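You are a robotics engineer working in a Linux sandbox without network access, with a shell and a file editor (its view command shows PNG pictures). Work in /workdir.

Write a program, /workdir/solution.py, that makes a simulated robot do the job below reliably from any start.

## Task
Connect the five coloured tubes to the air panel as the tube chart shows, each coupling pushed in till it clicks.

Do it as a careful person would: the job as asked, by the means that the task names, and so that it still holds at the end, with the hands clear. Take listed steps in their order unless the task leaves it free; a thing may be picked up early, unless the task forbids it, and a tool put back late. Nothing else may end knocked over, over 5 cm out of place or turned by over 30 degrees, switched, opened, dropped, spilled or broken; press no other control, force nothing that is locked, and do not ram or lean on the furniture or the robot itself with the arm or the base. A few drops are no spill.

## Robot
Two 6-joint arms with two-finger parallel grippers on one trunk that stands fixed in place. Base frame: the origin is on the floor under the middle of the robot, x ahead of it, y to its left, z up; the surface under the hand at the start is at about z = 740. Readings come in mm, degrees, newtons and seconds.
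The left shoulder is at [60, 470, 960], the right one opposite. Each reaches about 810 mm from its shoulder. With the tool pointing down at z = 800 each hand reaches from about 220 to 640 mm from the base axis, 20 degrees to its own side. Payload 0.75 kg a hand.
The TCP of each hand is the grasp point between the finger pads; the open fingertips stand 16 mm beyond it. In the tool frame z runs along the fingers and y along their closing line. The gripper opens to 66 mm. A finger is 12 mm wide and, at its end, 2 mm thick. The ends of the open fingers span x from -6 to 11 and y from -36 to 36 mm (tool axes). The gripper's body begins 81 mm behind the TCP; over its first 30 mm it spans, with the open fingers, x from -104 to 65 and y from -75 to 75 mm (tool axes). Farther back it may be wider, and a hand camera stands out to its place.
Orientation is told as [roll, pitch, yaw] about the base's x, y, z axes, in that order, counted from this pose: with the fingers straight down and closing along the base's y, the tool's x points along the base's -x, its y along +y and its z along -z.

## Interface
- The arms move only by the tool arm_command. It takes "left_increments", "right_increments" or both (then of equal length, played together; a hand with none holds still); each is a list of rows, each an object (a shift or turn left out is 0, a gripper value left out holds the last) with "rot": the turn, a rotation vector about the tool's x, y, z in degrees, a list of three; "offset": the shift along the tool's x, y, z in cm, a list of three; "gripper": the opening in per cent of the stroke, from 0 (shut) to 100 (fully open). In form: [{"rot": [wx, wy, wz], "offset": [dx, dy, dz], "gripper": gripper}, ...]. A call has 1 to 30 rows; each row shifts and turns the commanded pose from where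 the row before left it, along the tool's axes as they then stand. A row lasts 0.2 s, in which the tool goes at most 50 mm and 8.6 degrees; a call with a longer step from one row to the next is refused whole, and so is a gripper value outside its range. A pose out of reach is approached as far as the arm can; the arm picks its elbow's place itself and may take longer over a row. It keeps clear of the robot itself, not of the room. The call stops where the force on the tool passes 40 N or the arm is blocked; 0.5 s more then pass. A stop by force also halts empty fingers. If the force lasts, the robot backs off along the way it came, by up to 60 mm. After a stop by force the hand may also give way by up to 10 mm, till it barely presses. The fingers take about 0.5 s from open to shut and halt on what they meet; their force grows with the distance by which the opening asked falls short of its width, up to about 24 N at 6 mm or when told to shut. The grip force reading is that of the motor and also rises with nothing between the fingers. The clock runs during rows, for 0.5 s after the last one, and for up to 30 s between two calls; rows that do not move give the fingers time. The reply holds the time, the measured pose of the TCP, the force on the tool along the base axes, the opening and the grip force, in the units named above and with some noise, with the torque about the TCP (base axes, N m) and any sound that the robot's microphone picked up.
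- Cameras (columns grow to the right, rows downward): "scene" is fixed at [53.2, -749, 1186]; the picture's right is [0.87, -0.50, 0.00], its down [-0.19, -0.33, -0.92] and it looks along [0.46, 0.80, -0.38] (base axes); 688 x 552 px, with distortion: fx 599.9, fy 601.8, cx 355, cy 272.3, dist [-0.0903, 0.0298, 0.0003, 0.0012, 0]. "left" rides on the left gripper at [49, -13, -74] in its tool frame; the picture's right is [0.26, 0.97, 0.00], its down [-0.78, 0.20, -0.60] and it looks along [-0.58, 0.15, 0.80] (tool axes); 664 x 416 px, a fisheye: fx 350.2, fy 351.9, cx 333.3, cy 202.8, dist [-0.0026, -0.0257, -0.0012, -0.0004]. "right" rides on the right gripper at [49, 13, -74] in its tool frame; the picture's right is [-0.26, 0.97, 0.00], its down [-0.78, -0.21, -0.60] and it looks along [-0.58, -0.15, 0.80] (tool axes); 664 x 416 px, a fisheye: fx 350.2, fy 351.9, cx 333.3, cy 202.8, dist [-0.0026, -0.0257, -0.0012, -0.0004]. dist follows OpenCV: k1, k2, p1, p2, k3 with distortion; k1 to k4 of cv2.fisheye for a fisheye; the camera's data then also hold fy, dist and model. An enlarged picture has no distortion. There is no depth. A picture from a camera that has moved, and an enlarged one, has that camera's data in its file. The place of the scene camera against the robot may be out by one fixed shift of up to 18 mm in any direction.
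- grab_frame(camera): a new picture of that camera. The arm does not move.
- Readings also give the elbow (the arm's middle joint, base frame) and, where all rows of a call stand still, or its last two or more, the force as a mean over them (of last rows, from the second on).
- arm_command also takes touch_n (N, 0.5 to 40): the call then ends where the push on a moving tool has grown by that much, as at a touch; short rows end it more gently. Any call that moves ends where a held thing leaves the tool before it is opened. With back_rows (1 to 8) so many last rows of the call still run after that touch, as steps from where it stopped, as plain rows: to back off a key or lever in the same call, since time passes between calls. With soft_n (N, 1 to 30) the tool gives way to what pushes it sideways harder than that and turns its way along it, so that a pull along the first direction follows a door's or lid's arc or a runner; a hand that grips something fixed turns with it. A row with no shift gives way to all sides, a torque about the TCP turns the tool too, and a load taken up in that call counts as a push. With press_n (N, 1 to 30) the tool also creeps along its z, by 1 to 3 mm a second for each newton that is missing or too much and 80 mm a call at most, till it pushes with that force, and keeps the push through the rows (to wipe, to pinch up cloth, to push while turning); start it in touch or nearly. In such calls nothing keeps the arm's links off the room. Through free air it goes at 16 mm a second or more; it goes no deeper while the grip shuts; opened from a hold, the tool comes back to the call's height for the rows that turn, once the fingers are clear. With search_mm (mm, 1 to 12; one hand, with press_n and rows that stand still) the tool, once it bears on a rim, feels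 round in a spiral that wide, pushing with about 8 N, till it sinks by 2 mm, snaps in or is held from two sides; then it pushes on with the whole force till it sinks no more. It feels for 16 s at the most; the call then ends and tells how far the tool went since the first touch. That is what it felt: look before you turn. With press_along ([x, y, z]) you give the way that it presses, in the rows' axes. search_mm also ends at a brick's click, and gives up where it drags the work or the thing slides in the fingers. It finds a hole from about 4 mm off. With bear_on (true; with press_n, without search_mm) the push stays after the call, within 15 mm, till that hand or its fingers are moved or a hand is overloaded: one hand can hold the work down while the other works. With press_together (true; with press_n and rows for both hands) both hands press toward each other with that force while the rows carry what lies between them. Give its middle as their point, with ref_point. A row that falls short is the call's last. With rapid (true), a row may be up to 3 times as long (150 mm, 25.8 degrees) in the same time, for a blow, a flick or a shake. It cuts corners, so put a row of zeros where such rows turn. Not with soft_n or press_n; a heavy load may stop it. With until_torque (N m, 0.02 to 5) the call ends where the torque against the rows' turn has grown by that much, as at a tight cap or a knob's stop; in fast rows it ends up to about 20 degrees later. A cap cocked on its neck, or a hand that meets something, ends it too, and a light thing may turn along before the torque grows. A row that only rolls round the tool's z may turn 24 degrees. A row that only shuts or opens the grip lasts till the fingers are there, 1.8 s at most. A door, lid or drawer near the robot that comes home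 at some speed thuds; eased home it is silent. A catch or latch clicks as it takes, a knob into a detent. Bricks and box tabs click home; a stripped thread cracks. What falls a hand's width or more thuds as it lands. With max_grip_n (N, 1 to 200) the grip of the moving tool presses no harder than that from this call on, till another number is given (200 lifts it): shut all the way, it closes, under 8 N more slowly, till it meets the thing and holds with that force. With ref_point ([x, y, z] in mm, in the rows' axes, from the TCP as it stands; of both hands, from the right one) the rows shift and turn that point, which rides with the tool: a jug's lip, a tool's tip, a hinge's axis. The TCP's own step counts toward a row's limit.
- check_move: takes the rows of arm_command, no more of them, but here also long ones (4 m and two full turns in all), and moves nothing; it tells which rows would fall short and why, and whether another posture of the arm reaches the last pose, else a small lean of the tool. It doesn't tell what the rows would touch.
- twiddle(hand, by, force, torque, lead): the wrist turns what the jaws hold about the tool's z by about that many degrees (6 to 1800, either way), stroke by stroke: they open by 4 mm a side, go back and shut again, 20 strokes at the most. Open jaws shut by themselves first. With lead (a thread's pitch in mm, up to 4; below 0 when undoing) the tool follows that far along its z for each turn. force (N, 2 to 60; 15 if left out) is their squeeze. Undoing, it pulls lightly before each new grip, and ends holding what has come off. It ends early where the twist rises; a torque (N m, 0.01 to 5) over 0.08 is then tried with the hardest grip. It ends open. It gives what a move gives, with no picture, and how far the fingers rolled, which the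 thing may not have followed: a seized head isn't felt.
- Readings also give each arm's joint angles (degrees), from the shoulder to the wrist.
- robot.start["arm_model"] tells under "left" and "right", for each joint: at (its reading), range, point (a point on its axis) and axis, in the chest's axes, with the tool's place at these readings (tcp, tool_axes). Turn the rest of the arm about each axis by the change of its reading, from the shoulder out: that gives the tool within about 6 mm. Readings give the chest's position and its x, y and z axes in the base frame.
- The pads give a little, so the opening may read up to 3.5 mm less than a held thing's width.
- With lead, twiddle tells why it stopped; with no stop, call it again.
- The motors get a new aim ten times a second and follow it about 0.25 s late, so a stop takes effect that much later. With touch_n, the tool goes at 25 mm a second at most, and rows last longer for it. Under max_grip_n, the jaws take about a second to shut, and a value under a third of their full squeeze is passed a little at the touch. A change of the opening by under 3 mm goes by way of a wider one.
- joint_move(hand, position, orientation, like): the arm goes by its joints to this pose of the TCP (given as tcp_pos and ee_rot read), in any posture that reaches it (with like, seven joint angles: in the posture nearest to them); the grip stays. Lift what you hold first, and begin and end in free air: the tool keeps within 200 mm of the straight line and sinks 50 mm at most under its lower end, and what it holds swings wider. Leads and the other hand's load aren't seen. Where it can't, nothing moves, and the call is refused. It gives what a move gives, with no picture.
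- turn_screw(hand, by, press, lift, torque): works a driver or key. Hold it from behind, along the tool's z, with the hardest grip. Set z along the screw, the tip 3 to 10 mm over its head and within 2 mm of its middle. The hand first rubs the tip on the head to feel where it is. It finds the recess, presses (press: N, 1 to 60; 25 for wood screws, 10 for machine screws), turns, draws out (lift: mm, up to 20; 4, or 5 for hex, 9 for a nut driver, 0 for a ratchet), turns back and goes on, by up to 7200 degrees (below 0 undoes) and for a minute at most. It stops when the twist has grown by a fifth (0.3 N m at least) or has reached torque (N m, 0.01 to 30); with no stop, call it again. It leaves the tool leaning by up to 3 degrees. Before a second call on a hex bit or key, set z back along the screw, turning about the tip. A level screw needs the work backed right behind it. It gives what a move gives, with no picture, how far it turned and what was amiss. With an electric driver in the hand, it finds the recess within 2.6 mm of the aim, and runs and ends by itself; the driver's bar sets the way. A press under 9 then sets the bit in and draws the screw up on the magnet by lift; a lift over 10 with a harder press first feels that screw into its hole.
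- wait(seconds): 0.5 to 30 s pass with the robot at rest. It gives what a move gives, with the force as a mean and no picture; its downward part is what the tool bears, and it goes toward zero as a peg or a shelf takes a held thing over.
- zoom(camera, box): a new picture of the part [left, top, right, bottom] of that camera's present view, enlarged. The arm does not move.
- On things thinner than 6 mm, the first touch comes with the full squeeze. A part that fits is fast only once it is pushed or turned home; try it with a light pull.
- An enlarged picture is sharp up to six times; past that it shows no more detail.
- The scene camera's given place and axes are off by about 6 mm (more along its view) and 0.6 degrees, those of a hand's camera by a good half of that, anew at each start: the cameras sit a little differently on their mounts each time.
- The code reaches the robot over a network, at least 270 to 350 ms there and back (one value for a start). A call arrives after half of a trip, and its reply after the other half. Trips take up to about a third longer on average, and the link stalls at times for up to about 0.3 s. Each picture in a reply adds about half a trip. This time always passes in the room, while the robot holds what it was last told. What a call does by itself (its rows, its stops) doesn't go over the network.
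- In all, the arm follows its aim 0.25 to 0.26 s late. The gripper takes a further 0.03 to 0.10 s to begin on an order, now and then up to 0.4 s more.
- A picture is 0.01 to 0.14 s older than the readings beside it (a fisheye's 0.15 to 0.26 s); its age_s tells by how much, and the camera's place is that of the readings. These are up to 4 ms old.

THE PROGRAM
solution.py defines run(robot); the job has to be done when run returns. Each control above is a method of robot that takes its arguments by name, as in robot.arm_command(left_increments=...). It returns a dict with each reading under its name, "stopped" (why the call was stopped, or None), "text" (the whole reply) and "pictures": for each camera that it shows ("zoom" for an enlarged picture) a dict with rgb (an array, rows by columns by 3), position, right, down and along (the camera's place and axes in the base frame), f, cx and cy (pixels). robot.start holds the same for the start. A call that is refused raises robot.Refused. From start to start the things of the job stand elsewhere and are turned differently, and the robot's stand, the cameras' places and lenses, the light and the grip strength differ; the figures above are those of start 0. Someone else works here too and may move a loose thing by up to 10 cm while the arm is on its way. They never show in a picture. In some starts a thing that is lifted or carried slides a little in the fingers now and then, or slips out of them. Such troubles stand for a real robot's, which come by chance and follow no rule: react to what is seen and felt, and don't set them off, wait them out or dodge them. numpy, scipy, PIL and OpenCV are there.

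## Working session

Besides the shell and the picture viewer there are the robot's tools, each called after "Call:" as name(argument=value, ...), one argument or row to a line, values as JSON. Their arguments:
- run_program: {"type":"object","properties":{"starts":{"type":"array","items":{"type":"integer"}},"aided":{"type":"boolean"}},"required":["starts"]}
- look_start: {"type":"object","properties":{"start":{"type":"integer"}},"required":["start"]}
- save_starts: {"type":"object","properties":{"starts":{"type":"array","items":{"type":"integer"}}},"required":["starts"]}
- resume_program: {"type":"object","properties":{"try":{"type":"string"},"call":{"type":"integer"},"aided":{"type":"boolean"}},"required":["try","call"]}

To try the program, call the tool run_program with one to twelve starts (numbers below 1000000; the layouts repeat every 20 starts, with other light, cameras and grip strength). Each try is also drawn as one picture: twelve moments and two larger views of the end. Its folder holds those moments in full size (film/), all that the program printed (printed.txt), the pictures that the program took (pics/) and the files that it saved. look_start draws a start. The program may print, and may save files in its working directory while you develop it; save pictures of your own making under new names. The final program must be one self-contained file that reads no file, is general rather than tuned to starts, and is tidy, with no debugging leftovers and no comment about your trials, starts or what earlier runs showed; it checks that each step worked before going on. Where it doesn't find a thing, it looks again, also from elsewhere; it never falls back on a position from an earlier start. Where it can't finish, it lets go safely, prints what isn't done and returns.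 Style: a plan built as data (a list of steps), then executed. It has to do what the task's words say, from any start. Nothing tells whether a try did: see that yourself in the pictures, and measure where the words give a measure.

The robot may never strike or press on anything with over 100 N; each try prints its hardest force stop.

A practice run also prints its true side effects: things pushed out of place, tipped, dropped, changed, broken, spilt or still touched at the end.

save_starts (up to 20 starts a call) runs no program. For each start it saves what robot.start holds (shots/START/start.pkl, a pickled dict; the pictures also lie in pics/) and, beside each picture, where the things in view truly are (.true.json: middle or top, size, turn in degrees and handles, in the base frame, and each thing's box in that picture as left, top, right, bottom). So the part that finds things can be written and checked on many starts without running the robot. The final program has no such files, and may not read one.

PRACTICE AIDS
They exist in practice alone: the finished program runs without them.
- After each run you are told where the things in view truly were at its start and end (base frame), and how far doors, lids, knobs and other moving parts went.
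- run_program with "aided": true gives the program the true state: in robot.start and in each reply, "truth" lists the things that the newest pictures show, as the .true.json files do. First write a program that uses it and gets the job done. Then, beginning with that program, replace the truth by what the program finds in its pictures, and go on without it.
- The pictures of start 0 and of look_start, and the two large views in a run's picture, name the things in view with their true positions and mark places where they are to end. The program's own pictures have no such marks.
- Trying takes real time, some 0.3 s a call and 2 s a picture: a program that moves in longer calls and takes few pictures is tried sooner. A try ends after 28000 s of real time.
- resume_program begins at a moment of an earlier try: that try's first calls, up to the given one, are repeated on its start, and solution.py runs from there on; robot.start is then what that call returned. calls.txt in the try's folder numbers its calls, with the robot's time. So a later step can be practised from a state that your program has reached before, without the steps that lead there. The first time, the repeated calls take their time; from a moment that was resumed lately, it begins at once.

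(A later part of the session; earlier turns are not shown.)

Call:
run_program(
  starts=[120,341,562,783,1004,2225,3446,4667,5888,7109],
)

```text
start 120: the program ran to its end; ended at 821 s after 523 calls; force stops 0; side effects: none; picture: runs/024_start120/film.png
truly, at the start (base frame, mm): blue tube middle [387.0, 95.0, 744.0]; blue coupling middle [491.0, 128.0, 748.0], turned -94.0 degrees; blue coupling middle [485.0, 48.0, 748.0], turned -94.0 degrees; yellow tube middle [300.0, -130.0, 745.0]; yellow coupling middle [383.0, -56.0, 748.0], turned -70.0 degrees; yellow coupling middle [409.0, -136.0, 749.0], turned -72.0 degrees; green tube middle [402.0, 328.0, 744.0]; green coupling middle [509.0, 308.0, 748.0], turned -122.0 degrees; green coupling middle [466.0, 240.0, 748.0], turned -122.0 degrees; red tube middle [333.0, -274.0, 744.0]; red coupling middle [440.0, -295.0, 748.0], turned -123.0 degrees; red coupling middle [397.0, -362.0, 748.0], turned -123.0 degrees; black tube middle [394.0, -121.0, 744.0]; black coupling middle [497.0, -86.0, 748.0], turned -93.0 degrees; black coupling middle [494.0, -166.0, 748.0], turned -93.0 degrees
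truly, at the end (base frame, mm): blue tube middle [438.0, 143.0, 768.0]; blue coupling middle [538.0, 197.0, 780.0], turned -90.0 degrees; blue coupling middle [538.0, 88.0, 780.0], turned -91.0 degrees; yellow tube middle [438.0, 88.0, 770.0]; yellow coupling middle [538.0, 143.0, 780.0], turned -90.0 degrees; yellow coupling middle [538.0, 33.0, 780.0], turned -90.0 degrees; green tube middle [442.0, -105.0, 771.0]; green coupling middle [538.0, -23.0, 780.0], turned -89.0 degrees; green coupling middle [538.0, -187.0, 780.0], turned -91.0 degrees; red tube middle [443.0, -160.0, 768.0]; red coupling middle [538.0, -78.0, 780.0], turned -89.0 degrees; red coupling middle [538.0, -242.0, 780.0], turned -91.0 degrees; black tube middle [456.0, -213.0, 771.0]; black coupling middle [538.0, -297.0, 780.0], turned -92.0 degrees; black coupling middle [538.0, -133.0, 780.0], turned -90.0 degrees
blue tube: clicked into DRYER IN
blue tube: clicked into AIR OUT
yellow tube: clicked into DRYER OUT
yellow tube: clicked into FILTER IN
green tube: clicked into METER IN
green tube: clicked into FILTER OUT
red tube: clicked into METER OUT
red tube: clicked into MIXER IN
black tube: clicked into COUNTER IN
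black tube: clicked into MIXER OUT
All five tubes are connected.

start 341: the program ran to its end; ended at 990 s after 616 calls; force stops 0; side effects: none; picture: runs/024_start341/film.png
truly, at the start (base frame, mm): blue tube middle [329.0, 20.0, 745.0]; blue coupling middle [389.0, 114.0, 748.0], turned -54.0 degrees; blue coupling middle [438.0, 36.0, 748.0], turned -59.0 degrees; yellow tube middle [388.0, -210.0, 744.0]; yellow coupling middle [483.0, -157.0, 748.0], turned -83.0 degrees; yellow coupling middle [494.0, -237.0, 748.0], turned -82.0 degrees; green tube middle [379.0, 133.0, 744.0]; green coupling middle [467.0, 198.0, 748.0], turned -76.0 degrees; green coupling middle [487.0, 120.0, 748.0], turned -75.0 degrees; red tube middle [333.0, -398.0, 744.0]; red coupling middle [402.0, -314.0, 748.0], turned -61.0 degrees; red coupling middle [441.0, -384.0, 748.0], turned -61.0 degrees; black tube middle [383.0, -99.0, 744.0]; black coupling middle [472.0, -37.0, 748.0], turned -77.0 degrees; black coupling middle [490.0, -115.0, 748.0], turned -77.0 degrees; tube chart middle [777.0, -91.0, 903.0], turned -92.0 degrees
truly, at the end (base frame, mm): blue tube middle [438.0, 143.0, 770.0]; blue coupling middle [538.0, 198.0, 780.0], turned -90.0 degrees; blue coupling middle [538.0, 88.0, 780.0], turned -90.0 degrees; yellow tube middle [438.0, 86.0, 768.0]; yellow coupling middle [537.0, 142.0, 780.0], turned -90.0 degrees; yellow coupling middle [538.0, 32.0, 780.0], turned -90.0 degrees; green tube middle [443.0, -105.0, 772.0]; green coupling middle [538.0, -23.0, 780.0], turned -89.0 degrees; green coupling middle [538.0, -187.0, 780.0], turned -91.0 degrees; red tube middle [453.0, -163.0, 778.0]; red coupling middle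 [538.0, -242.0, 780.0], turned -92.0 degrees; red coupling middle [538.0, -78.0, 780.0], turned -89.0 degrees; black tube middle [443.0, -214.0, 763.0]; black coupling middle [538.0, -133.0, 780.0], turned -89.0 degrees; black coupling middle [537.0, -297.0, 780.0], turned -91.0 degrees
yellow tube: clicked into DRYER OUT
yellow tube: another tube is in the fingers' way
yellow tube: clicked into FILTER IN
blue tube: clicked into AIR OUT
blue tube: clicked into DRYER IN
black tube: clicked into MIXER OUT
black tube: clicked into COUNTER IN
green tube: clicked into METER IN
green tube: clicked into FILTER OUT
red tube: clicked into METER OUT
red tube: clicked into MIXER IN
All five tubes are connected.

start 562: the program ran to its end; ended at 856 s after 550 calls; force stops 0; side effects: none; picture: runs/024_start562/film.png
truly, at the start (base frame, mm): blue tube middle [297.0, 53.0, 744.0]; blue coupling middle [398.0, 94.0, 748.0], turned -89.0 degrees; blue coupling middle [399.0, 14.0, 748.0], turned -89.0 degrees; yellow tube middle [353.0, -203.0, 744.0]; yellow coupling middle [458.0, -173.0, 748.0], turned -95.0 degrees; yellow coupling middle [450.0, -252.0, 748.0], turned -95.0 degrees; green tube middle [361.0, 200.0, 744.0]; green coupling middle [459.0, 247.0, 748.0], turned -86.0 degrees; green coupling middle [464.0, 167.0, 748.0], turned -86.0 degrees; red tube middle [382.0, -346.0, 744.0]; red coupling middle [491.0, -339.0, 748.0], turned -108.0 degrees; red coupling middle [467.0, -415.0, 748.0], turned -107.0 degrees; black tube middle [396.0, 40.0, 747.0]; black coupling middle [503.0, 68.0, 748.0], turned -99.0 degrees; black coupling middle [490.0, -11.0, 748.0], turned -99.0 degrees
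truly, at the end (base frame, mm): blue tube middle [439.0, 143.0, 768.0]; blue coupling middle [538.0, 197.0, 780.0], turned -89.0 degrees; blue coupling middle [538.0, 87.0, 780.0], turned -90.0 degrees; yellow tube middle [438.0, 87.0, 770.0]; yellow coupling middle [538.0, 142.0, 780.0], turned -89.0 degrees; yellow coupling middle [538.0, 32.0, 780.0], turned -89.0 degrees; green tube middle [443.0, -105.0, 769.0]; green coupling middle [538.0, -23.0, 780.0], turned -89.0 degrees; green coupling middle [538.0, -187.0, 780.0], turned -91.0 degrees; red tube middle [443.0, -159.0, 766.0]; red coupling middle [538.0, -78.0, 780.0], turned -90.0 degrees; red coupling middle [538.0, -242.0, 779.0], turned -91.0 degrees; black tube middle [455.0, -214.0, 772.0]; black coupling middle [538.0, -297.0, 780.0], turned -92.0 degrees; black coupling middle [538.0, -133.0, 780.0], turned -89.0 degrees
blue tube: clicked into DRYER IN
blue tube: clicked into AIR OUT
yellow tube: clicked into DRYER OUT
yellow tube: clicked into FILTER IN
green tube: clicked into METER IN
green tube: clicked into FILTER OUT
red tube: clicked into METER OUT
red tube: clicked into MIXER IN
black tube: clicked into COUNTER IN
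black tube: clicked into MIXER OUT
All five tubes are connected.

start 783: the program ran to its end; ended at 851 s after 538 calls; force stops 0; side effects: none; picture: runs/024_start783/film.png
truly, at the start (base frame, mm): blue tube middle [389.0, 127.0, 744.0]; blue coupling middle [497.0, 142.0, 748.0], turned -104.0 degrees; blue coupling middle [478.0, 64.0, 748.0], turned -104.0 degrees; yellow tube middle [377.0, -232.0, 744.0]; yellow coupling middle [473.0, -181.0, 748.0], turned -83.0 degrees; yellow coupling middle [482.0, -260.0, 748.0], turned -83.0 degrees; green tube middle [347.0, 246.0, 744.0]; green coupling middle [445.0, 292.0, 748.0], turned -87.0 degrees; green coupling middle [450.0, 212.0, 748.0], turned -87.0 degrees; red tube middle [402.0, -443.0, 744.0]; red coupling middle [481.0, -368.0, 748.0], turned -68.0 degrees; red coupling middle [511.0, -442.0, 748.0], turned -68.0 degrees; black tube middle [340.0, -30.0, 744.0]; black coupling middle [447.0, -16.0, 748.0], turned -104.0 degrees; black coupling middle [428.0, -93.0, 748.0], turned -104.0 degrees
truly, at the end (base frame, mm): blue tube middle [438.0, 143.0, 768.0]; blue coupling middle [538.0, 197.0, 780.0], turned -89.0 degrees; blue coupling middle [538.0, 87.0, 780.0], turned -90.0 degrees; yellow tube middle [438.0, 86.0, 770.0]; yellow coupling middle [538.0, 142.0, 780.0], turned -89.0 degrees; yellow coupling middle [538.0, 32.0, 780.0], turned -89.0 degrees; green tube middle [444.0, -105.0, 765.0]; green coupling middle [538.0, -23.0, 780.0], turned -89.0 degrees; green coupling middle [538.0, -187.0, 780.0], turned -91.0 degrees; red tube middle [453.0, -164.0, 780.0]; red coupling middle [538.0, -242.0, 780.0], turned -91.0 degrees; red coupling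 middle [538.0, -78.0, 780.0], turned -89.0 degrees; black tube middle [443.0, -213.0, 767.0]; black coupling middle [537.0, -133.0, 780.0], turned -89.0 degrees; black coupling middle [538.0, -297.0, 780.0], turned -91.0 degrees
blue tube: clicked into DRYER IN
blue tube: clicked into AIR OUT
yellow tube: clicked into DRYER OUT
yellow tube: clicked into FILTER IN
green tube: clicked into METER IN
green tube: clicked into FILTER OUT
black tube: clicked into MIXER OUT
black tube: clicked into COUNTER IN
red tube: clicked into METER OUT
red tube: clicked into MIXER IN
All five tubes are connected.

start 1004: the program ran to its end; ended at 735 s after 487 calls; force stops 0; side effects: none; picture: runs/024_start1004/film.png
truly, at the start (base frame, mm): blue tube middle [367.0, 115.0, 744.0]; blue coupling middle [467.0, 158.0, 748.0], turned -88.0 degrees; blue coupling middle [470.0, 78.0, 748.0], turned -88.0 degrees; yellow tube middle [357.0, -90.0, 744.0]; yellow coupling middle [466.0, -79.0, 748.0], turned -105.0 degrees; yellow coupling middle [444.0, -156.0, 748.0], turned -105.0 degrees; green tube middle [289.0, 272.0, 744.0]; green coupling middle [376.0, 339.0, 748.0], turned -74.0 degrees; green coupling middle [398.0, 262.0, 748.0], turned -74.0 degrees; red tube middle [366.0, -299.0, 744.0]; red coupling middle [447.0, -226.0, 748.0], turned -70.0 degrees; red coupling middle [475.0, -301.0, 748.0], turned -69.0 degrees; black tube middle [384.0, 0.0, 744.0]; black coupling middle [485.0, 40.0, 748.0], turned -90.0 degrees; black coupling middle [485.0, -40.0, 748.0], turned -90.0 degrees
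truly, at the end (base frame, mm): blue tube middle [438.0, 193.0, 768.0]; blue coupling middle [537.0, 248.0, 780.0], turned -90.0 degrees; blue coupling middle [538.0, 138.0, 780.0], turned -90.0 degrees; yellow tube middle [439.0, 138.0, 768.0]; yellow coupling middle [538.0, 193.0, 780.0], turned -90.0 degrees; yellow coupling middle [538.0, 83.0, 780.0], turned -89.0 degrees; green tube middle [443.0, -55.0, 767.0]; green coupling middle [538.0, 27.0, 780.0], turned -89.0 degrees; green coupling middle [538.0, -137.0, 780.0], turned -91.0 degrees; red tube middle [442.0, -110.0, 769.0]; red coupling middle [537.0, -27.0, 780.0], turned -90.0 degrees; red coupling middle [538.0, -192.0, 780.0], turned -90.0 degrees; black tube middle [454.0, -165.0, 772.0]; black coupling middle [538.0, -247.0, 780.0], turned -92.0 degrees; black coupling middle [538.0, -83.0, 780.0], turned -88.0 degrees
blue tube: clicked into DRYER IN
blue tube: clicked into AIR OUT
yellow tube: clicked into DRYER OUT
yellow tube: clicked into FILTER IN
green tube: clicked into FILTER OUT
green tube: clicked into METER IN
red tube: clicked into METER OUT
red tube: clicked into MIXER IN
black tube: clicked into COUNTER IN
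black tube: clicked into MIXER OUT
All five tubes are connected.

start 2225: the program ran to its end; ended at 792 s after 523 calls; force stops 0; side effects: none; picture: runs/024_start2225/film.png
truly, at the start (base frame, mm): blue tube middle [302.0, 38.0, 744.0]; blue coupling middle [401.0, 83.0, 748.0], turned -87.0 degrees; blue coupling middle [405.0, 3.0, 748.0], turned -87.0 degrees; yellow tube middle [272.0, -226.0, 744.0]; yellow coupling middle [374.0, -188.0, 748.0], turned -91.0 degrees; yellow coupling middle [373.0, -268.0, 748.0], turned -91.0 degrees; green tube middle [282.0, 141.0, 744.0]; green coupling middle [372.0, 203.0, 748.0], turned -77.0 degrees; green coupling middle [389.0, 124.0, 748.0], turned -77.0 degrees; red tube middle [336.0, -445.0, 744.0]; red coupling middle [398.0, -355.0, 748.0], turned -56.0 degrees; red coupling middle [442.0, -422.0, 748.0], turned -56.0 degrees; black tube middle [320.0, -57.0, 744.0]; black coupling middle [428.0, -63.0, 748.0], turned -115.0 degrees; black coupling middle [395.0, -136.0, 748.0], turned -115.0 degrees; tube chart middle [749.0, -146.0, 903.0], turned -90.0 degrees
truly, at the end (base frame, mm): blue tube middle [388.0, 93.0, 769.0]; blue coupling middle [488.0, 147.0, 780.0], turned -90.0 degrees; blue coupling middle [488.0, 38.0, 780.0], turned -90.0 degrees; yellow tube middle [388.0, 35.0, 767.0]; yellow coupling middle [487.0, 92.0, 780.0], turned -88.0 degrees; yellow coupling middle [488.0, -18.0, 780.0], turned -90.0 degrees; green tube middle [393.0, -157.0, 768.0]; green coupling middle [488.0, -73.0, 780.0], turned -89.0 degrees; green coupling middle [488.0, -237.0, 780.0], turned -91.0 degrees; red tube middle [405.0, -205.0, 781.0]; red coupling middle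 [488.0, -292.0, 781.0], turned -92.0 degrees; red coupling middle [488.0, -128.0, 780.0], turned -88.0 degrees; black tube middle [394.0, -265.0, 765.0]; black coupling middle [488.0, -183.0, 780.0], turned -90.0 degrees; black coupling middle [488.0, -347.0, 780.0], turned -91.0 degrees
black tube: clicked into MIXER OUT
black tube: clicked into COUNTER IN
green tube: clicked into METER IN
green tube: clicked into FILTER OUT
blue tube: clicked into DRYER IN
blue tube: clicked into AIR OUT
red tube: clicked into MIXER IN
red tube: clicked into METER OUT
yellow tube: clicked into FILTER IN
yellow tube: another tube is in the fingers' way
yellow tube: clicked into DRYER OUT
All five tubes are connected.

start 3446: the program ran to its end; ended at 831 s after 539 calls; force stops 0; side effects: none; picture: runs/024_start3446/film.png
truly, at the start (base frame, mm): blue tube middle [278.0, 107.0, 744.0]; blue coupling middle [377.0, 151.0, 748.0], turned -88.0 degrees; blue coupling middle [382.0, 72.0, 748.0], turned -88.0 degrees; yellow tube middle [372.0, -83.0, 746.0]; yellow coupling middle [476.0, -35.0, 748.0], turned -109.0 degrees; yellow coupling middle [450.0, -111.0, 748.0], turned -110.0 degrees; green tube middle [380.0, 394.0, 744.0]; green coupling middle [488.0, 409.0, 748.0], turned -104.0 degrees; green coupling middle [469.0, 331.0, 748.0], turned -104.0 degrees; red tube middle [284.0, -144.0, 745.0]; red coupling middle [377.0, -86.0, 749.0], turned -80.0 degrees; red coupling middle [391.0, -166.0, 748.0], turned -81.0 degrees; black tube middle [391.0, 164.0, 744.0]; black coupling middle [499.0, 163.0, 748.0], turned -113.0 degrees; black coupling middle [469.0, 89.0, 748.0], turned -112.0 degrees
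truly, at the end (base frame, mm): blue tube middle [438.0, 243.0, 765.0]; blue coupling middle [538.0, 298.0, 780.0], turned -90.0 degrees; blue coupling middle [537.0, 188.0, 779.0], turned -90.0 degrees; yellow tube middle [451.0, 155.0, 769.0]; yellow coupling middle [538.0, 243.0, 780.0], turned -90.0 degrees; yellow coupling middle [537.0, 133.0, 780.0], turned -90.0 degrees; green tube middle [443.0, -5.0, 768.0]; green coupling middle [538.0, 78.0, 780.0], turned -90.0 degrees; green coupling middle [538.0, -87.0, 780.0], turned -90.0 degrees; red tube middle [442.0, -61.0, 770.0]; red coupling middle [537.0, 22.0, 780.0], turned -87.0 degrees; red coupling middle [538.0, -142.0, 780.0], turned -91.0 degrees; black tube middle [455.0, -114.0, 772.0]; black coupling middle [537.0, -196.0, 780.0], turned -93.0 degrees; black coupling middle [538.0, -33.0, 780.0], turned -88.0 degrees
blue tube: clicked into AIR OUT
blue tube: clicked into DRYER IN
yellow tube: clicked into DRYER OUT
yellow tube: clicked into FILTER IN
red tube: clicked into METER OUT
red tube: clicked into MIXER IN
green tube: clicked into FILTER OUT
green tube: clicked into METER IN
black tube: clicked into COUNTER IN
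black tube: clicked into MIXER OUT
All five tubes are connected.

start 4667: the program ran to its end; ended at 955 s after 581 calls; force stops 0; side effects: none; picture: runs/024_start4667/film.png
truly, at the start (base frame, mm): blue tube middle [376.0, 72.0, 744.0]; blue coupling middle [475.0, 117.0, 748.0], turned -87.0 degrees; blue coupling middle [480.0, 38.0, 748.0], turned -87.0 degrees; yellow tube middle [372.0, -263.0, 744.0]; yellow coupling middle [470.0, -216.0, 748.0], turned -86.0 degrees; yellow coupling middle [476.0, -296.0, 748.0], turned -86.0 degrees; green tube middle [402.0, 225.0, 744.0]; green coupling middle [507.0, 252.0, 748.0], turned -98.0 degrees; green coupling middle [497.0, 173.0, 748.0], turned -98.0 degrees; red tube middle [262.0, -283.0, 744.0]; red coupling middle [366.0, -248.0, 748.0], turned -93.0 degrees; red coupling middle [361.0, -332.0, 748.0], turned -95.0 degrees; black tube middle [388.0, -93.0, 744.0]; black coupling middle [480.0, -35.0, 748.0], turned -80.0 degrees; black coupling middle [495.0, -114.0, 748.0], turned -80.0 degrees
truly, at the end (base frame, mm): blue tube middle [438.0, 91.0, 770.0]; blue coupling middle [538.0, 147.0, 780.0], turned -89.0 degrees; blue coupling middle [538.0, 37.0, 780.0], turned -90.0 degrees; yellow tube middle [438.0, 37.0, 769.0]; yellow coupling middle [538.0, 92.0, 780.0], turned -90.0 degrees; yellow coupling middle [538.0, -18.0, 780.0], turned -90.0 degrees; green tube middle [443.0, -156.0, 770.0]; green coupling middle [538.0, -73.0, 780.0], turned -89.0 degrees; green coupling middle [538.0, -237.0, 780.0], turned -90.0 degrees; red tube middle [453.0, -213.0, 778.0]; red coupling middle [538.0, -292.0, 780.0], turned -92.0 degrees; red coupling middle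 [538.0, -128.0, 780.0], turned -89.0 degrees; black tube middle [444.0, -264.0, 764.0]; black coupling middle [537.0, -183.0, 780.0], turned -89.0 degrees; black coupling middle [538.0, -347.0, 780.0], turned -91.0 degrees
black tube: clicked into MIXER OUT
black tube: clicked into COUNTER IN
green tube: clicked into METER IN
green tube: clicked into FILTER OUT
red tube: clicked into METER OUT
red tube: clicked into MIXER IN
yellow tube: clicked into DRYER OUT
yellow tube: clicked into FILTER IN
blue tube: clicked into AIR OUT
blue tube: clicked into DRYER IN
All five tubes are connected.

start 5888: the program ran to its end; ended at 861 s after 539 calls; force stops 0; side effects: none; picture: runs/024_start5888/film.png
truly, at the start (base frame, mm): blue tube middle [302.0, 124.0, 744.0]; blue coupling middle [409.0, 144.0, 748.0], turned -101.0 degrees; blue coupling middle [394.0, 65.0, 748.0], turned -101.0 degrees; yellow tube middle [329.0, -239.0, 744.0]; yellow coupling middle [425.0, -180.0, 748.0], turned -79.0 degrees; yellow coupling middle [432.0, -261.0, 748.0], turned -79.0 degrees; green tube middle [273.0, 292.0, 744.0]; green coupling middle [382.0, 290.0, 748.0], turned -113.0 degrees; green coupling middle [351.0, 216.0, 748.0], turned -113.0 degrees; red tube middle [250.0, -330.0, 744.0]; red coupling middle [342.0, -374.0, 748.0], turned -136.0 degrees; red coupling middle [320.0, -402.0, 748.0], turned -115.0 degrees; black tube middle [341.0, -130.0, 744.0]; black coupling middle [424.0, -59.0, 748.0], turned -71.0 degrees; black coupling middle [450.0, -135.0, 748.0], turned -71.0 degrees
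truly, at the end (base frame, mm): blue tube middle [388.0, 143.0, 767.0]; blue coupling middle [487.0, 197.0, 780.0], turned -89.0 degrees; blue coupling middle [488.0, 88.0, 780.0], turned -90.0 degrees; yellow tube middle [388.0, 87.0, 769.0]; yellow coupling middle [488.0, 142.0, 780.0], turned -89.0 degrees; yellow coupling middle [488.0, 32.0, 780.0], turned -89.0 degrees; green tube middle [394.0, -105.0, 764.0]; green coupling middle [488.0, -23.0, 780.0], turned -89.0 degrees; green coupling middle [488.0, -187.0, 780.0], turned -91.0 degrees; red tube middle [403.0, -165.0, 781.0]; red coupling middle [488.0, -242.0, 780.0], turned -92.0 degrees; red coupling middle [487.0, -78.0, 780.0], turned -88.0 degrees; black tube middle [393.0, -213.0, 767.0]; black coupling middle [488.0, -133.0, 780.0], turned -89.0 degrees; black coupling middle [488.0, -297.0, 780.0], turned -91.0 degrees
blue tube: clicked into DRYER IN
blue tube: clicked into AIR OUT
yellow tube: clicked into DRYER OUT
yellow tube: clicked into FILTER IN
green tube: clicked into METER IN
green tube: clicked into FILTER OUT
black tube: clicked into MIXER OUT
black tube: clicked into COUNTER IN
red tube: clicked into METER OUT
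red tube: clicked into MIXER IN
All five tubes are connected.

start 7109: the program ran to its end; ended at 903 s after 555 calls; force stops 0; side effects: none; picture: runs/024_start7109/film.png
truly, at the start (base frame, mm): blue tube middle [372.0, 97.0, 744.0]; blue coupling middle [479.0, 119.0, 748.0], turned -99.0 degrees; blue coupling middle [466.0, 40.0, 748.0], turned -99.0 degrees; yellow tube middle [355.0, -250.0, 744.0]; yellow coupling middle [460.0, -218.0, 748.0], turned -94.0 degrees; yellow coupling middle [454.0, -298.0, 748.0], turned -94.0 degrees; green tube middle [445.0, 296.0, 744.0]; green coupling middle [553.0, 280.0, 748.0], turned -120.0 degrees; green coupling middle [513.0, 211.0, 748.0], turned -120.0 degrees; red tube middle [369.0, -488.0, 744.0]; red coupling middle [438.0, -404.0, 748.0], turned -61.0 degrees; red coupling middle [477.0, -474.0, 748.0], turned -61.0 degrees; black tube middle [398.0, -133.0, 744.0]; black coupling middle [502.0, -101.0, 748.0], turned -95.0 degrees; black coupling middle [495.0, -181.0, 748.0], turned -95.0 degrees
truly, at the end (base frame, mm): blue tube middle [439.0, 93.0, 767.0]; blue coupling middle [538.0, 147.0, 780.0], turned -90.0 degrees; blue coupling middle [538.0, 37.0, 780.0], turned -90.0 degrees; yellow tube middle [438.0, 37.0, 770.0]; yellow coupling middle [538.0, 92.0, 780.0], turned -90.0 degrees; yellow coupling middle [538.0, -18.0, 780.0], turned -90.0 degrees; green tube middle [444.0, -155.0, 764.0]; green coupling middle [538.0, -73.0, 780.0], turned -89.0 degrees; green coupling middle [538.0, -237.0, 780.0], turned -91.0 degrees; red tube middle [453.0, -214.0, 781.0]; red coupling middle [538.0, -292.0, 780.0], turned -93.0 degrees; red coupling middle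 [538.0, -128.0, 780.0], turned -89.0 degrees; black tube middle [443.0, -264.0, 768.0]; black coupling middle [538.0, -183.0, 780.0], turned -89.0 degrees; black coupling middle [538.0, -347.0, 780.0], turned -91.0 degrees
blue tube: clicked into DRYER IN
blue tube: clicked into AIR OUT
yellow tube: clicked into DRYER OUT
yellow tube: clicked into FILTER IN
green tube: clicked into METER IN
green tube: clicked into FILTER OUT
black tube: clicked into MIXER OUT
black tube: clicked into COUNTER IN
red tube: clicked into METER OUT
red tube: clicked into MIXER IN
All five tubes are connected.
```

Call:
run_program(
  starts=[8330,9551,10772,21993,33214,44435,55656,66877,78098,89319],
)

```text
start 8330: the program ran to its end; ended at 855 s after 543 calls; force stops 0; side effects: none; picture: runs/025_start8330/film.png
truly, at the start (base frame, mm): blue tube middle [348.0, 34.0, 744.0]; blue coupling middle [437.0, 97.0, 748.0], turned -76.0 degrees; blue coupling middle [456.0, 19.0, 748.0], turned -76.0 degrees; yellow tube middle [324.0, -164.0, 747.0]; yellow coupling middle [418.0, -108.0, 749.0], turned -80.0 degrees; yellow coupling middle [431.0, -193.0, 748.0], turned -84.0 degrees; green tube middle [409.0, 232.0, 744.0]; green coupling middle [517.0, 219.0, 748.0], turned -118.0 degrees; green coupling middle [479.0, 149.0, 748.0], turned -118.0 degrees; red tube middle [370.0, -359.0, 744.0]; red coupling middle [474.0, -392.0, 748.0], turned -129.0 degrees; red coupling middle [423.0, -454.0, 748.0], turned -129.0 degrees; black tube middle [381.0, -97.0, 744.0]; black coupling middle [480.0, -45.0, 748.0], turned -83.0 degrees; black coupling middle [484.0, -126.0, 748.0], turned -82.0 degrees
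truly, at the end (base frame, mm): blue tube middle [438.0, 91.0, 770.0]; blue coupling middle [537.0, 148.0, 780.0], turned -89.0 degrees; blue coupling middle [538.0, 37.0, 780.0], turned -89.0 degrees; yellow tube middle [438.0, 38.0, 768.0]; yellow coupling middle [538.0, 93.0, 780.0], turned -90.0 degrees; yellow coupling middle [537.0, -17.0, 780.0], turned -91.0 degrees; green tube middle [443.0, -155.0, 770.0]; green coupling middle [537.0, -72.0, 780.0], turned -90.0 degrees; green coupling middle [538.0, -237.0, 780.0], turned -91.0 degrees; red tube middle [453.0, -212.0, 778.0]; red coupling middle [538.0, -291.0, 780.0], turned -93.0 degrees; red coupling middle [538.0, -128.0, 780.0], turned -89.0 degrees; black tube middle [444.0, -264.0, 764.0]; black coupling middle [538.0, -183.0, 780.0], turned -89.0 degrees; black coupling middle [538.0, -347.0, 780.0], turned -91.0 degrees
black tube: clicked into COUNTER IN
black tube: clicked into MIXER OUT
green tube: clicked into METER IN
green tube: clicked into FILTER OUT
red tube: clicked into METER OUT
red tube: clicked into MIXER IN
yellow tube: clicked into DRYER OUT
yellow tube: clicked into FILTER IN
blue tube: clicked into AIR OUT
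blue tube: clicked into DRYER IN
All five tubes are connected.

start 9551: the program ran to its end; ended at 806 s after 529 calls; force stops 0; side effects: none; picture: runs/025_start9551/film.png
truly, at the start (base frame, mm): blue tube middle [438.0, 266.0, 751.0]; blue coupling middle [523.0, 191.0, 749.0], turned -153.0 degrees; blue coupling middle [429.0, 154.0, 749.0], turned -162.0 degrees; yellow tube middle [397.0, -12.0, 744.0]; yellow coupling middle [505.0, -1.0, 748.0], turned -106.0 degrees; yellow coupling middle [483.0, -78.0, 748.0], turned -106.0 degrees; green tube middle [397.0, 276.0, 744.0]; green coupling middle [456.0, 364.0, 748.0], turned -57.0 degrees; green coupling middle [504.0, 303.0, 748.0], turned -56.0 degrees; red tube middle [333.0, -167.0, 744.0]; red coupling middle [442.0, -159.0, 748.0], turned -108.0 degrees; red coupling middle [417.0, -235.0, 748.0], turned -108.0 degrees; black tube middle [347.0, 59.0, 746.0]; black coupling middle [456.0, 46.0, 748.0], turned -117.0 degrees; black coupling middle [418.0, -21.0, 749.0], turned -116.0 degrees; tube chart middle [785.0, 61.0, 903.0], turned -88.0 degrees
truly, at the end (base frame, mm): blue tube middle [438.0, 193.0, 769.0]; blue coupling middle [538.0, 247.0, 780.0], turned -90.0 degrees; blue coupling middle [537.0, 138.0, 780.0], turned -91.0 degrees; yellow tube middle [438.0, 138.0, 770.0]; yellow coupling middle [538.0, 192.0, 780.0], turned -90.0 degrees; yellow coupling middle [538.0, 83.0, 780.0], turned -91.0 degrees; green tube middle [442.0, -55.0, 771.0]; green coupling middle [538.0, 27.0, 780.0], turned -89.0 degrees; green coupling middle [538.0, -137.0, 780.0], turned -91.0 degrees; red tube middle [443.0, -109.0, 768.0]; red coupling middle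 [538.0, -28.0, 780.0], turned -90.0 degrees; red coupling middle [537.0, -192.0, 780.0], turned -91.0 degrees; black tube middle [455.0, -165.0, 772.0]; black coupling middle [538.0, -247.0, 780.0], turned -92.0 degrees; black coupling middle [538.0, -83.0, 780.0], turned -88.0 degrees
blue tube: clicked into DRYER IN
blue tube: clicked into AIR OUT
yellow tube: clicked into DRYER OUT
yellow tube: clicked into FILTER IN
green tube: clicked into METER IN
green tube: clicked into FILTER OUT
red tube: clicked into METER OUT
red tube: clicked into MIXER IN
black tube: clicked into COUNTER IN
black tube: clicked into MIXER OUT
All five tubes are connected.

start 10772: the program ran to its end; ended at 801 s after 526 calls; force stops 0; side effects: none; picture: runs/025_start10772/film.png
truly, at the start (base frame, mm): blue tube middle [392.0, 104.0, 744.0]; blue coupling middle [476.0, 174.0, 748.0], turned -72.0 degrees; blue coupling middle [501.0, 98.0, 748.0], turned -72.0 degrees; yellow tube middle [381.0, -158.0, 744.0]; yellow coupling middle [478.0, -108.0, 748.0], turned -84.0 degrees; yellow coupling middle [486.0, -187.0, 748.0], turned -84.0 degrees; green tube middle [435.0, 303.0, 744.0]; green coupling middle [498.0, 392.0, 748.0], turned -57.0 degrees; green coupling middle [542.0, 325.0, 748.0], turned -57.0 degrees; red tube middle [421.0, -383.0, 744.0]; red coupling middle [511.0, -321.0, 748.0], turned -77.0 degrees; red coupling middle [529.0, -399.0, 748.0], turned -77.0 degrees; black tube middle [355.0, -2.0, 744.0]; black coupling middle [455.0, 39.0, 748.0], turned -89.0 degrees; black coupling middle [456.0, -40.0, 748.0], turned -89.0 degrees
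truly, at the end (base frame, mm): blue tube middle [439.0, 194.0, 768.0]; blue coupling middle [538.0, 248.0, 780.0], turned -90.0 degrees; blue coupling middle [538.0, 138.0, 780.0], turned -90.0 degrees; yellow tube middle [438.0, 138.0, 770.0]; yellow coupling middle [538.0, 193.0, 780.0], turned -90.0 degrees; yellow coupling middle [537.0, 82.0, 780.0], turned -90.0 degrees; green tube middle [444.0, -55.0, 765.0]; green coupling middle [538.0, 27.0, 780.0], turned -89.0 degrees; green coupling middle [538.0, -137.0, 780.0], turned -91.0 degrees; red tube middle [454.0, -114.0, 780.0]; red coupling middle [538.0, -192.0, 780.0], turned -92.0 degrees; red coupling middle [538.0, -27.0, 780.0], turned -89.0 degrees; black tube middle [443.0, -163.0, 767.0]; black coupling middle [538.0, -83.0, 780.0], turned -89.0 degrees; black coupling middle [539.0, -247.0, 780.0], turned -91.0 degrees
blue tube: clicked into DRYER IN
blue tube: clicked into AIR OUT
yellow tube: clicked into DRYER OUT
yellow tube: clicked into FILTER IN
green tube: clicked into FILTER OUT
green tube: clicked into METER IN
black tube: clicked into MIXER OUT
black tube: clicked into COUNTER IN
red tube: clicked into METER OUT
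red tube: clicked into MIXER IN
All five tubes are connected.

start 21993: the program ran to its end; ended at 853 s after 537 calls; force stops 0; side effects: none; picture: runs/025_start21993/film.png
truly, at the start (base frame, mm): blue tube middle [262.0, 2.0, 744.0]; blue coupling middle [365.0, 39.0, 748.0], turned -92.0 degrees; blue coupling middle [363.0, -41.0, 748.0], turned -91.0 degrees; yellow tube middle [313.0, -220.0, 744.0]; yellow coupling middle [402.0, -157.0, 748.0], turned -76.0 degrees; yellow coupling middle [421.0, -234.0, 748.0], turned -76.0 degrees; green tube middle [307.0, 279.0, 744.0]; green coupling middle [414.0, 301.0, 748.0], turned -100.0 degrees; green coupling middle [400.0, 222.0, 748.0], turned -100.0 degrees; red tube middle [284.0, -404.0, 744.0]; red coupling middle [372.0, -339.0, 748.0], turned -75.0 degrees; red coupling middle [392.0, -417.0, 748.0], turned -75.0 degrees; black tube middle [345.0, 3.0, 749.0]; black coupling middle [448.0, 24.0, 748.0], turned -102.0 degrees; black coupling middle [433.0, -55.0, 748.0], turned -101.0 degrees; tube chart middle [756.0, -5.0, 903.0], turned -91.0 degrees
truly, at the end (base frame, mm): blue tube middle [388.0, 143.0, 769.0]; blue coupling middle [488.0, 197.0, 780.0], turned -89.0 degrees; blue coupling middle [488.0, 88.0, 780.0], turned -91.0 degrees; yellow tube middle [388.0, 88.0, 770.0]; yellow coupling middle [488.0, 143.0, 780.0], turned -90.0 degrees; yellow coupling middle [488.0, 33.0, 780.0], turned -90.0 degrees; green tube middle [393.0, -105.0, 770.0]; green coupling middle [488.0, -23.0, 780.0], turned -89.0 degrees; green coupling middle [488.0, -187.0, 780.0], turned -91.0 degrees; red tube middle [393.0, -160.0, 768.0]; red coupling middle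 [488.0, -77.0, 780.0], turned -90.0 degrees; red coupling middle [488.0, -242.0, 780.0], turned -91.0 degrees; black tube middle [405.0, -216.0, 774.0]; black coupling middle [489.0, -297.0, 780.0], turned -91.0 degrees; black coupling middle [488.0, -133.0, 780.0], turned -88.0 degrees
blue tube: clicked into DRYER IN
blue tube: clicked into AIR OUT
yellow tube: clicked into DRYER OUT
yellow tube: clicked into FILTER IN
green tube: clicked into METER IN
green tube: clicked into FILTER OUT
red tube: clicked into METER OUT
red tube: clicked into MIXER IN
black tube: clicked into COUNTER IN
black tube: clicked into MIXER OUT
All five tubes are connected.

start 33214: the program ran to its end; ended at 843 s after 550 calls; force stops 0; side effects: none; picture: runs/025_start33214/film.png
truly, at the start (base frame, mm): blue tube middle [277.0, 40.0, 747.0]; blue coupling middle [381.0, 83.0, 748.0], turned -90.0 degrees; blue coupling middle [374.0, -19.0, 749.0], turned -100.0 degrees; yellow tube middle [385.0, -134.0, 744.0]; yellow coupling middle [478.0, -77.0, 748.0], turned -80.0 degrees; yellow coupling middle [492.0, -156.0, 748.0], turned -80.0 degrees; green tube middle [400.0, 308.0, 744.0]; green coupling middle [503.0, 345.0, 748.0], turned -92.0 degrees; green coupling middle [500.0, 265.0, 748.0], turned -92.0 degrees; red tube middle [433.0, -377.0, 744.0]; red coupling middle [514.0, -304.0, 748.0], turned -70.0 degrees; red coupling middle [542.0, -379.0, 748.0], turned -70.0 degrees; black tube middle [339.0, 4.0, 744.0]; black coupling middle [440.0, 44.0, 748.0], turned -91.0 degrees; black coupling middle [439.0, -36.0, 748.0], turned -89.0 degrees
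truly, at the end (base frame, mm): blue tube middle [438.0, 194.0, 769.0]; blue coupling middle [538.0, 248.0, 780.0], turned -90.0 degrees; blue coupling middle [538.0, 138.0, 780.0], turned -90.0 degrees; yellow tube middle [438.0, 137.0, 770.0]; yellow coupling middle [538.0, 193.0, 780.0], turned -89.0 degrees; yellow coupling middle [538.0, 83.0, 780.0], turned -90.0 degrees; green tube middle [443.0, -54.0, 767.0]; green coupling middle [538.0, 27.0, 780.0], turned -89.0 degrees; green coupling middle [538.0, -137.0, 780.0], turned -91.0 degrees; red tube middle [454.0, -114.0, 781.0]; red coupling middle [538.0, -191.0, 780.0], turned -92.0 degrees; red coupling middle [538.0, -28.0, 780.0], turned -89.0 degrees; black tube middle [443.0, -163.0, 768.0]; black coupling middle [538.0, -83.0, 780.0], turned -89.0 degrees; black coupling middle [538.0, -247.0, 780.0], turned -91.0 degrees
blue tube: clicked into DRYER IN
blue tube: clicked into AIR OUT
yellow tube: clicked into DRYER OUT
yellow tube: clicked into FILTER IN
green tube: clicked into METER IN
green tube: clicked into FILTER OUT
black tube: clicked into MIXER OUT
black tube: clicked into COUNTER IN
red tube: clicked into METER OUT
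red tube: clicked into MIXER IN
All five tubes are connected.

start 44435: the program ran to its end; ended at 829 s after 555 calls; force stops 0; side effects: none; picture: runs/025_start44435/film.png
truly, at the start (base frame, mm): blue tube middle [321.0, 74.0, 744.0]; blue coupling middle [380.0, 166.0, 748.0], turned -55.0 degrees; blue coupling middle [428.0, 99.0, 748.0], turned -55.0 degrees; yellow tube middle [337.0, -211.0, 744.0]; yellow coupling middle [399.0, -122.0, 748.0], turned -56.0 degrees; yellow coupling middle [444.0, -188.0, 748.0], turned -56.0 degrees; green tube middle [278.0, 315.0, 744.0]; green coupling middle [384.0, 340.0, 748.0], turned -98.0 degrees; green coupling middle [372.0, 261.0, 748.0], turned -98.0 degrees; red tube middle [316.0, -327.0, 744.0]; red coupling middle [412.0, -275.0, 748.0], turned -83.0 degrees; red coupling middle [421.0, -354.0, 748.0], turned -83.0 degrees; black tube middle [305.0, -76.0, 749.0]; black coupling middle [400.0, -58.0, 750.0], turned 118.0 degrees; black coupling middle [399.0, -83.0, 749.0], turned 69.0 degrees; tube chart middle [748.0, 44.0, 903.0], turned -81.0 degrees
truly, at the end (base frame, mm): blue tube middle [388.0, 193.0, 769.0]; blue coupling middle [488.0, 247.0, 780.0], turned -90.0 degrees; blue coupling middle [488.0, 137.0, 780.0], turned -90.0 degrees; yellow tube middle [388.0, 138.0, 770.0]; yellow coupling middle [488.0, 192.0, 780.0], turned -90.0 degrees; yellow coupling middle [487.0, 83.0, 780.0], turned -91.0 degrees; green tube middle [393.0, -56.0, 766.0]; green coupling middle [488.0, 27.0, 780.0], turned -89.0 degrees; green coupling middle [488.0, -137.0, 780.0], turned -90.0 degrees; red tube middle [393.0, -109.0, 769.0]; red coupling middle [488.0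, -28.0, 780.0], turned -89.0 degrees; red coupling middle [488.0, -192.0, 780.0], turned -91.0 degrees; black tube middle [403.0, -165.0, 779.0]; black coupling middle [488.0, -83.0, 780.0], turned 91.0 degrees; black coupling middle [488.0, -247.0, 780.0], turned 88.0 degrees
blue tube: clicked into DRYER IN
blue tube: clicked into AIR OUT
yellow tube: clicked into DRYER OUT
yellow tube: clicked into FILTER IN
red tube: clicked into MIXER IN
red tube: clicked into METER OUT
green tube: clicked into FILTER OUT
green tube: holds without a click in METER IN
green tube: may be loose in METER IN
green tube: clicked into METER IN
black tube: clicked into COUNTER IN
black tube: clicked into MIXER OUT
All five tubes are connected.

start 55656: the program ran to its end; ended at 942 s after 616 calls; force stops 0; side effects: none; picture: runs/025_start55656/film.png
truly, at the start (base frame, mm): blue tube middle [293.0, 91.0, 744.0]; blue coupling middle [393.0, 135.0, 748.0], turned -88.0 degrees; blue coupling middle [396.0, 55.0, 748.0], turned -87.0 degrees; yellow tube middle [296.0, -216.0, 749.0]; yellow coupling middle [393.0, -205.0, 750.0], turned 113.0 degrees; yellow coupling middle [390.0, -230.0, 749.0], turned 65.0 degrees; green tube middle [371.0, 291.0, 744.0]; green coupling middle [480.0, 290.0, 748.0], turned -112.0 degrees; green coupling middle [450.0, 216.0, 748.0], turned -112.0 degrees; red tube middle [348.0, -291.0, 744.0]; red coupling middle [455.0, -275.0, 748.0], turned -103.0 degrees; red coupling middle [437.0, -352.0, 748.0], turned -103.0 degrees; black tube middle [315.0, -94.0, 744.0]; black coupling middle [398.0, -28.0, 748.0], turned -73.0 degrees; black coupling middle [421.0, -89.0, 748.0], turned -66.0 degrees; tube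 chart middle [736.0, 34.0, 903.0], turned -89.0 degrees
truly, at the end (base frame, mm): blue tube middle [388.0, 142.0, 769.0]; blue coupling middle [487.0, 197.0, 780.0], turned -89.0 degrees; blue coupling middle [488.0, 87.0, 780.0], turned -90.0 degrees; yellow tube middle [396.0, 116.0, 779.0]; yellow coupling middle [476.0, 168.0, 784.0], turned 139.0 degrees; yellow coupling middle [488.0, 142.0, 780.0], turned 91.0 degrees; green tube middle [393.0, -107.0, 765.0]; green coupling middle [488.0, -23.0, 780.0], turned -89.0 degrees; green coupling middle [488.0, -187.0, 780.0], turned -91.0 degrees; red tube middle [404.0, -156.0, 779.0]; red coupling middle [488.0, -242.0, 781.0], turned -92.0 degrees; red coupling middle [488.0, -79.0, 780.0], turned -87.0 degrees; black tube middle [394.0, -215.0, 762.0]; black coupling middle [488.0, -133.0, 780.0], turned -90.0 degrees; black coupling middle [487.0, -297.0, 780.0], turned -91.0 degrees
blue tube: clicked into DRYER IN
blue tube: clicked into AIR OUT
yellow tube: clicked into DRYER OUT
yellow tube: the hand has no room at the coupling
yellow tube: the hand has no room at the coupling
yellow tube: the tube offers no hold
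yellow tube: the hand has no room at the coupling
yellow tube: the tube offers no hold
yellow tube: the hand has no room at the coupling
yellow tube: the tube offers no hold
yellow tube: the hand has no room at the coupling
yellow tube: the hand has no room at the coupling
yellow tube: the hand has no room at the coupling
yellow tube: the tube offers no hold
yellow tube: the coupling is not where it seemed to be
black tube: clicked into COUNTER IN
black tube: clicked into MIXER OUT
green tube: clicked into METER IN
green tube: clicked into FILTER OUT
red tube: clicked into MIXER IN
red tube: clicked into METER OUT
Not done: yellow tube to FILTER IN

start 66877: the program ran to its end; ended at 946 s after 596 calls; force stops 0; side effects: none; picture: runs/025_start66877/film.png
truly, at the start (base frame, mm): blue tube middle [383.0, 42.0, 744.0]; blue coupling middle [482.0, 88.0, 748.0], turned -86.0 degrees; blue coupling middle [487.0, 9.0, 748.0], turned -86.0 degrees; yellow tube middle [340.0, -243.0, 744.0]; yellow coupling middle [441.0, -203.0, 748.0], turned -90.0 degrees; yellow coupling middle [441.0, -283.0, 748.0], turned -90.0 degrees; green tube middle [338.0, 174.0, 744.0]; green coupling middle [435.0, 224.0, 748.0], turned -84.0 degrees; green coupling middle [443.0, 144.0, 748.0], turned -84.0 degrees; red tube middle [298.0, -406.0, 744.0]; red coupling middle [381.0, -335.0, 748.0], turned -71.0 degrees; red coupling middle [406.0, -411.0, 748.0], turned -71.0 degrees; black tube middle [352.0, -82.0, 744.0]; black coupling middle [460.0, -72.0, 748.0], turned -106.0 degrees; black coupling middle [438.0, -148.0, 748.0], turned -106.0 degrees; tube chart middle [790.0, -237.0, 903.0], turned -97.0 degrees
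truly, at the end (base frame, mm): blue tube middle [438.0, 93.0, 768.0]; blue coupling middle [538.0, 147.0, 780.0], turned -90.0 degrees; blue coupling middle [538.0, 38.0, 780.0], turned -91.0 degrees; yellow tube middle [438.0, 37.0, 771.0]; yellow coupling middle [538.0, 92.0, 780.0], turned -90.0 degrees; yellow coupling middle [537.0, -18.0, 781.0], turned -90.0 degrees; green tube middle [443.0, -157.0, 767.0]; green coupling middle [538.0, -73.0, 780.0], turned -89.0 degrees; green coupling middle [538.0, -237.0, 780.0], turned -91.0 degrees; red tube middle [455.0, -206.0, 781.0]; red coupling middle [538.0, -292.0, 781.0], turned -92.0 degrees; red coupling middle [537.0, -128.0, 780.0], turned -87.0 degrees; black tube middle [444.0, -266.0, 765.0]; black coupling middle [538.0, -183.0, 780.0], turned -89.0 degrees; black coupling middle [538.0, -347.0, 780.0], turned -91.0 degrees
blue tube: clicked into DRYER IN
blue tube: clicked into AIR OUT
black tube: clicked into COUNTER IN
black tube: clicked into MIXER OUT
green tube: clicked into METER IN
green tube: clicked into FILTER OUT
red tube: clicked into MIXER IN
red tube: clicked into METER OUT
yellow tube: clicked into DRYER OUT
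yellow tube: clicked into FILTER IN
All five tubes are connected.

start 78098: the program ran to its end; ended at 836 s after 541 calls; force stops 0; side effects: none; picture: runs/025_start78098/film.png
truly, at the start (base frame, mm): blue tube middle [366.0, 13.0, 744.0]; blue coupling middle [459.0, 70.0, 748.0], turned -80.0 degrees; blue coupling middle [472.0, -9.0, 748.0], turned -80.0 degrees; yellow tube middle [331.0, -352.0, 745.0]; yellow coupling middle [390.0, -262.0, 748.0], turned -55.0 degrees; yellow coupling middle [437.0, -325.0, 748.0], turned -54.0 degrees; green tube middle [431.0, 191.0, 744.0]; green coupling middle [521.0, 251.0, 748.0], turned -78.0 degrees; green coupling middle [538.0, 173.0, 748.0], turned -78.0 degrees; red tube middle [322.0, -513.0, 744.0]; red coupling middle [394.0, -430.0, 748.0], turned -62.0 degrees; red coupling middle [431.0, -501.0, 748.0], turned -62.0 degrees; black tube middle [391.0, -243.0, 744.0]; black coupling middle [471.0, -170.0, 748.0], turned -69.0 degrees; black coupling middle [499.0, -245.0, 748.0], turned -69.0 degrees
truly, at the end (base frame, mm): blue tube middle [438.0, 43.0, 769.0]; blue coupling middle [538.0, 97.0, 780.0], turned -90.0 degrees; blue coupling middle [538.0, -12.0, 780.0], turned -90.0 degrees; yellow tube middle [439.0, -14.0, 767.0]; yellow coupling middle [538.0, 42.0, 780.0], turned -89.0 degrees; yellow coupling middle [538.0, -68.0, 780.0], turned -90.0 degrees; green tube middle [444.0, -207.0, 767.0]; green coupling middle [538.0, -123.0, 780.0], turned -89.0 degrees; green coupling middle [538.0, -287.0, 780.0], turned -91.0 degrees; red tube middle [455.0, -257.0, 782.0]; red coupling middle [538.0, -342.0, 781.0], turned -92.0 degrees; red coupling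 middle [537.0, -178.0, 780.0], turned -87.0 degrees; black tube middle [444.0, -315.0, 764.0]; black coupling middle [538.0, -233.0, 780.0], turned -89.0 degrees; black coupling middle [537.0, -397.0, 780.0], turned -91.0 degrees
black tube: clicked into MIXER OUT
black tube: clicked into COUNTER IN
green tube: clicked into METER IN
green tube: clicked into FILTER OUT
red tube: clicked into MIXER IN
red tube: clicked into METER OUT
blue tube: clicked into DRYER IN
blue tube: clicked into AIR OUT
yellow tube: clicked into FILTER IN
yellow tube: clicked into DRYER OUT
All five tubes are connected.

start 89319: the program ran to its end; ended at 926 s after 605 calls; force stops 0; side effects: none; picture: runs/025_start89319/film.png
truly, at the start (base frame, mm): blue tube middle [299.0, 187.0, 744.0]; blue coupling middle [403.0, 221.0, 748.0], turned -93.0 degrees; blue coupling middle [398.0, 141.0, 748.0], turned -93.0 degrees; yellow tube middle [295.0, -173.0, 744.0]; yellow coupling middle [366.0, -105.0, 748.0], turned -67.0 degrees; yellow coupling middle [381.0, -121.0, 748.0], turned -39.0 degrees; green tube middle [346.0, 338.0, 744.0]; green coupling middle [439.0, 394.0, 748.0], turned -81.0 degrees; green coupling middle [452.0, 315.0, 748.0], turned -81.0 degrees; red tube middle [338.0, -280.0, 744.0]; red coupling middle [443.0, -266.0, 748.0], turned -105.0 degrees; red coupling middle [431.0, -338.0, 748.0], turned -101.0 degrees; black tube middle [333.0, -21.0, 744.0]; black coupling middle [425.0, 37.0, 748.0], turned -80.0 degrees; black coupling middle [439.0, -42.0, 748.0], turned -80.0 degrees; tube chart middle [731.0, -78.0, 903.0], turned -89.0 degrees
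truly, at the end (base frame, mm): blue tube middle [389.0, 192.0, 761.0]; blue coupling middle [488.0, 247.0, 780.0], turned -89.0 degrees; blue coupling middle [488.0, 138.0, 779.0], turned -92.0 degrees; yellow tube middle [377.0, 192.0, 759.0]; yellow coupling middle [488.0, 193.0, 780.0], turned -92.0 degrees; yellow coupling middle [464.0, 216.0, 748.0], turned -69.0 degrees; green tube middle [393.0, -55.0, 767.0]; green coupling middle [488.0, 27.0, 780.0], turned -89.0 degrees; green coupling middle [488.0, -137.0, 780.0], turned -90.0 degrees; red tube middle [393.0, -110.0, 769.0]; red coupling middle [488.0, -28.0, 780.0], turned -89.0 degrees; red coupling middle [488.0, -192.0, 780.0], turned -91.0 degrees; black tube middle [404.0, -166.0, 772.0]; black coupling middle [488.0, -247.0, 780.0], turned -92.0 degrees; black coupling middle [488.0, -83.0, 780.0], turned -88.0 degrees
blue tube: clicked into AIR OUT
blue tube: clicked into DRYER IN
yellow tube: clicked into DRYER OUT
yellow tube: another tube is in the fingers' way
yellow tube: the coupling is not where it seemed to be
yellow tube: the coupling is not where it seemed to be
yellow tube: the hand has no room at the coupling
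yellow tube: the coupling is not where it seemed to be
yellow tube: the coupling is not where it seemed to be
yellow tube: another tube is in the fingers' way
yellow tube: the hand has no room at the coupling
yellow tube: the tube offers no hold
red tube: clicked into MIXER IN
red tube: clicked into METER OUT
green tube: clicked into FILTER OUT
green tube: clicked into METER IN
black tube: clicked into COUNTER IN
black tube: clicked into MIXER OUT
Not done: yellow tube to FILTER IN
```

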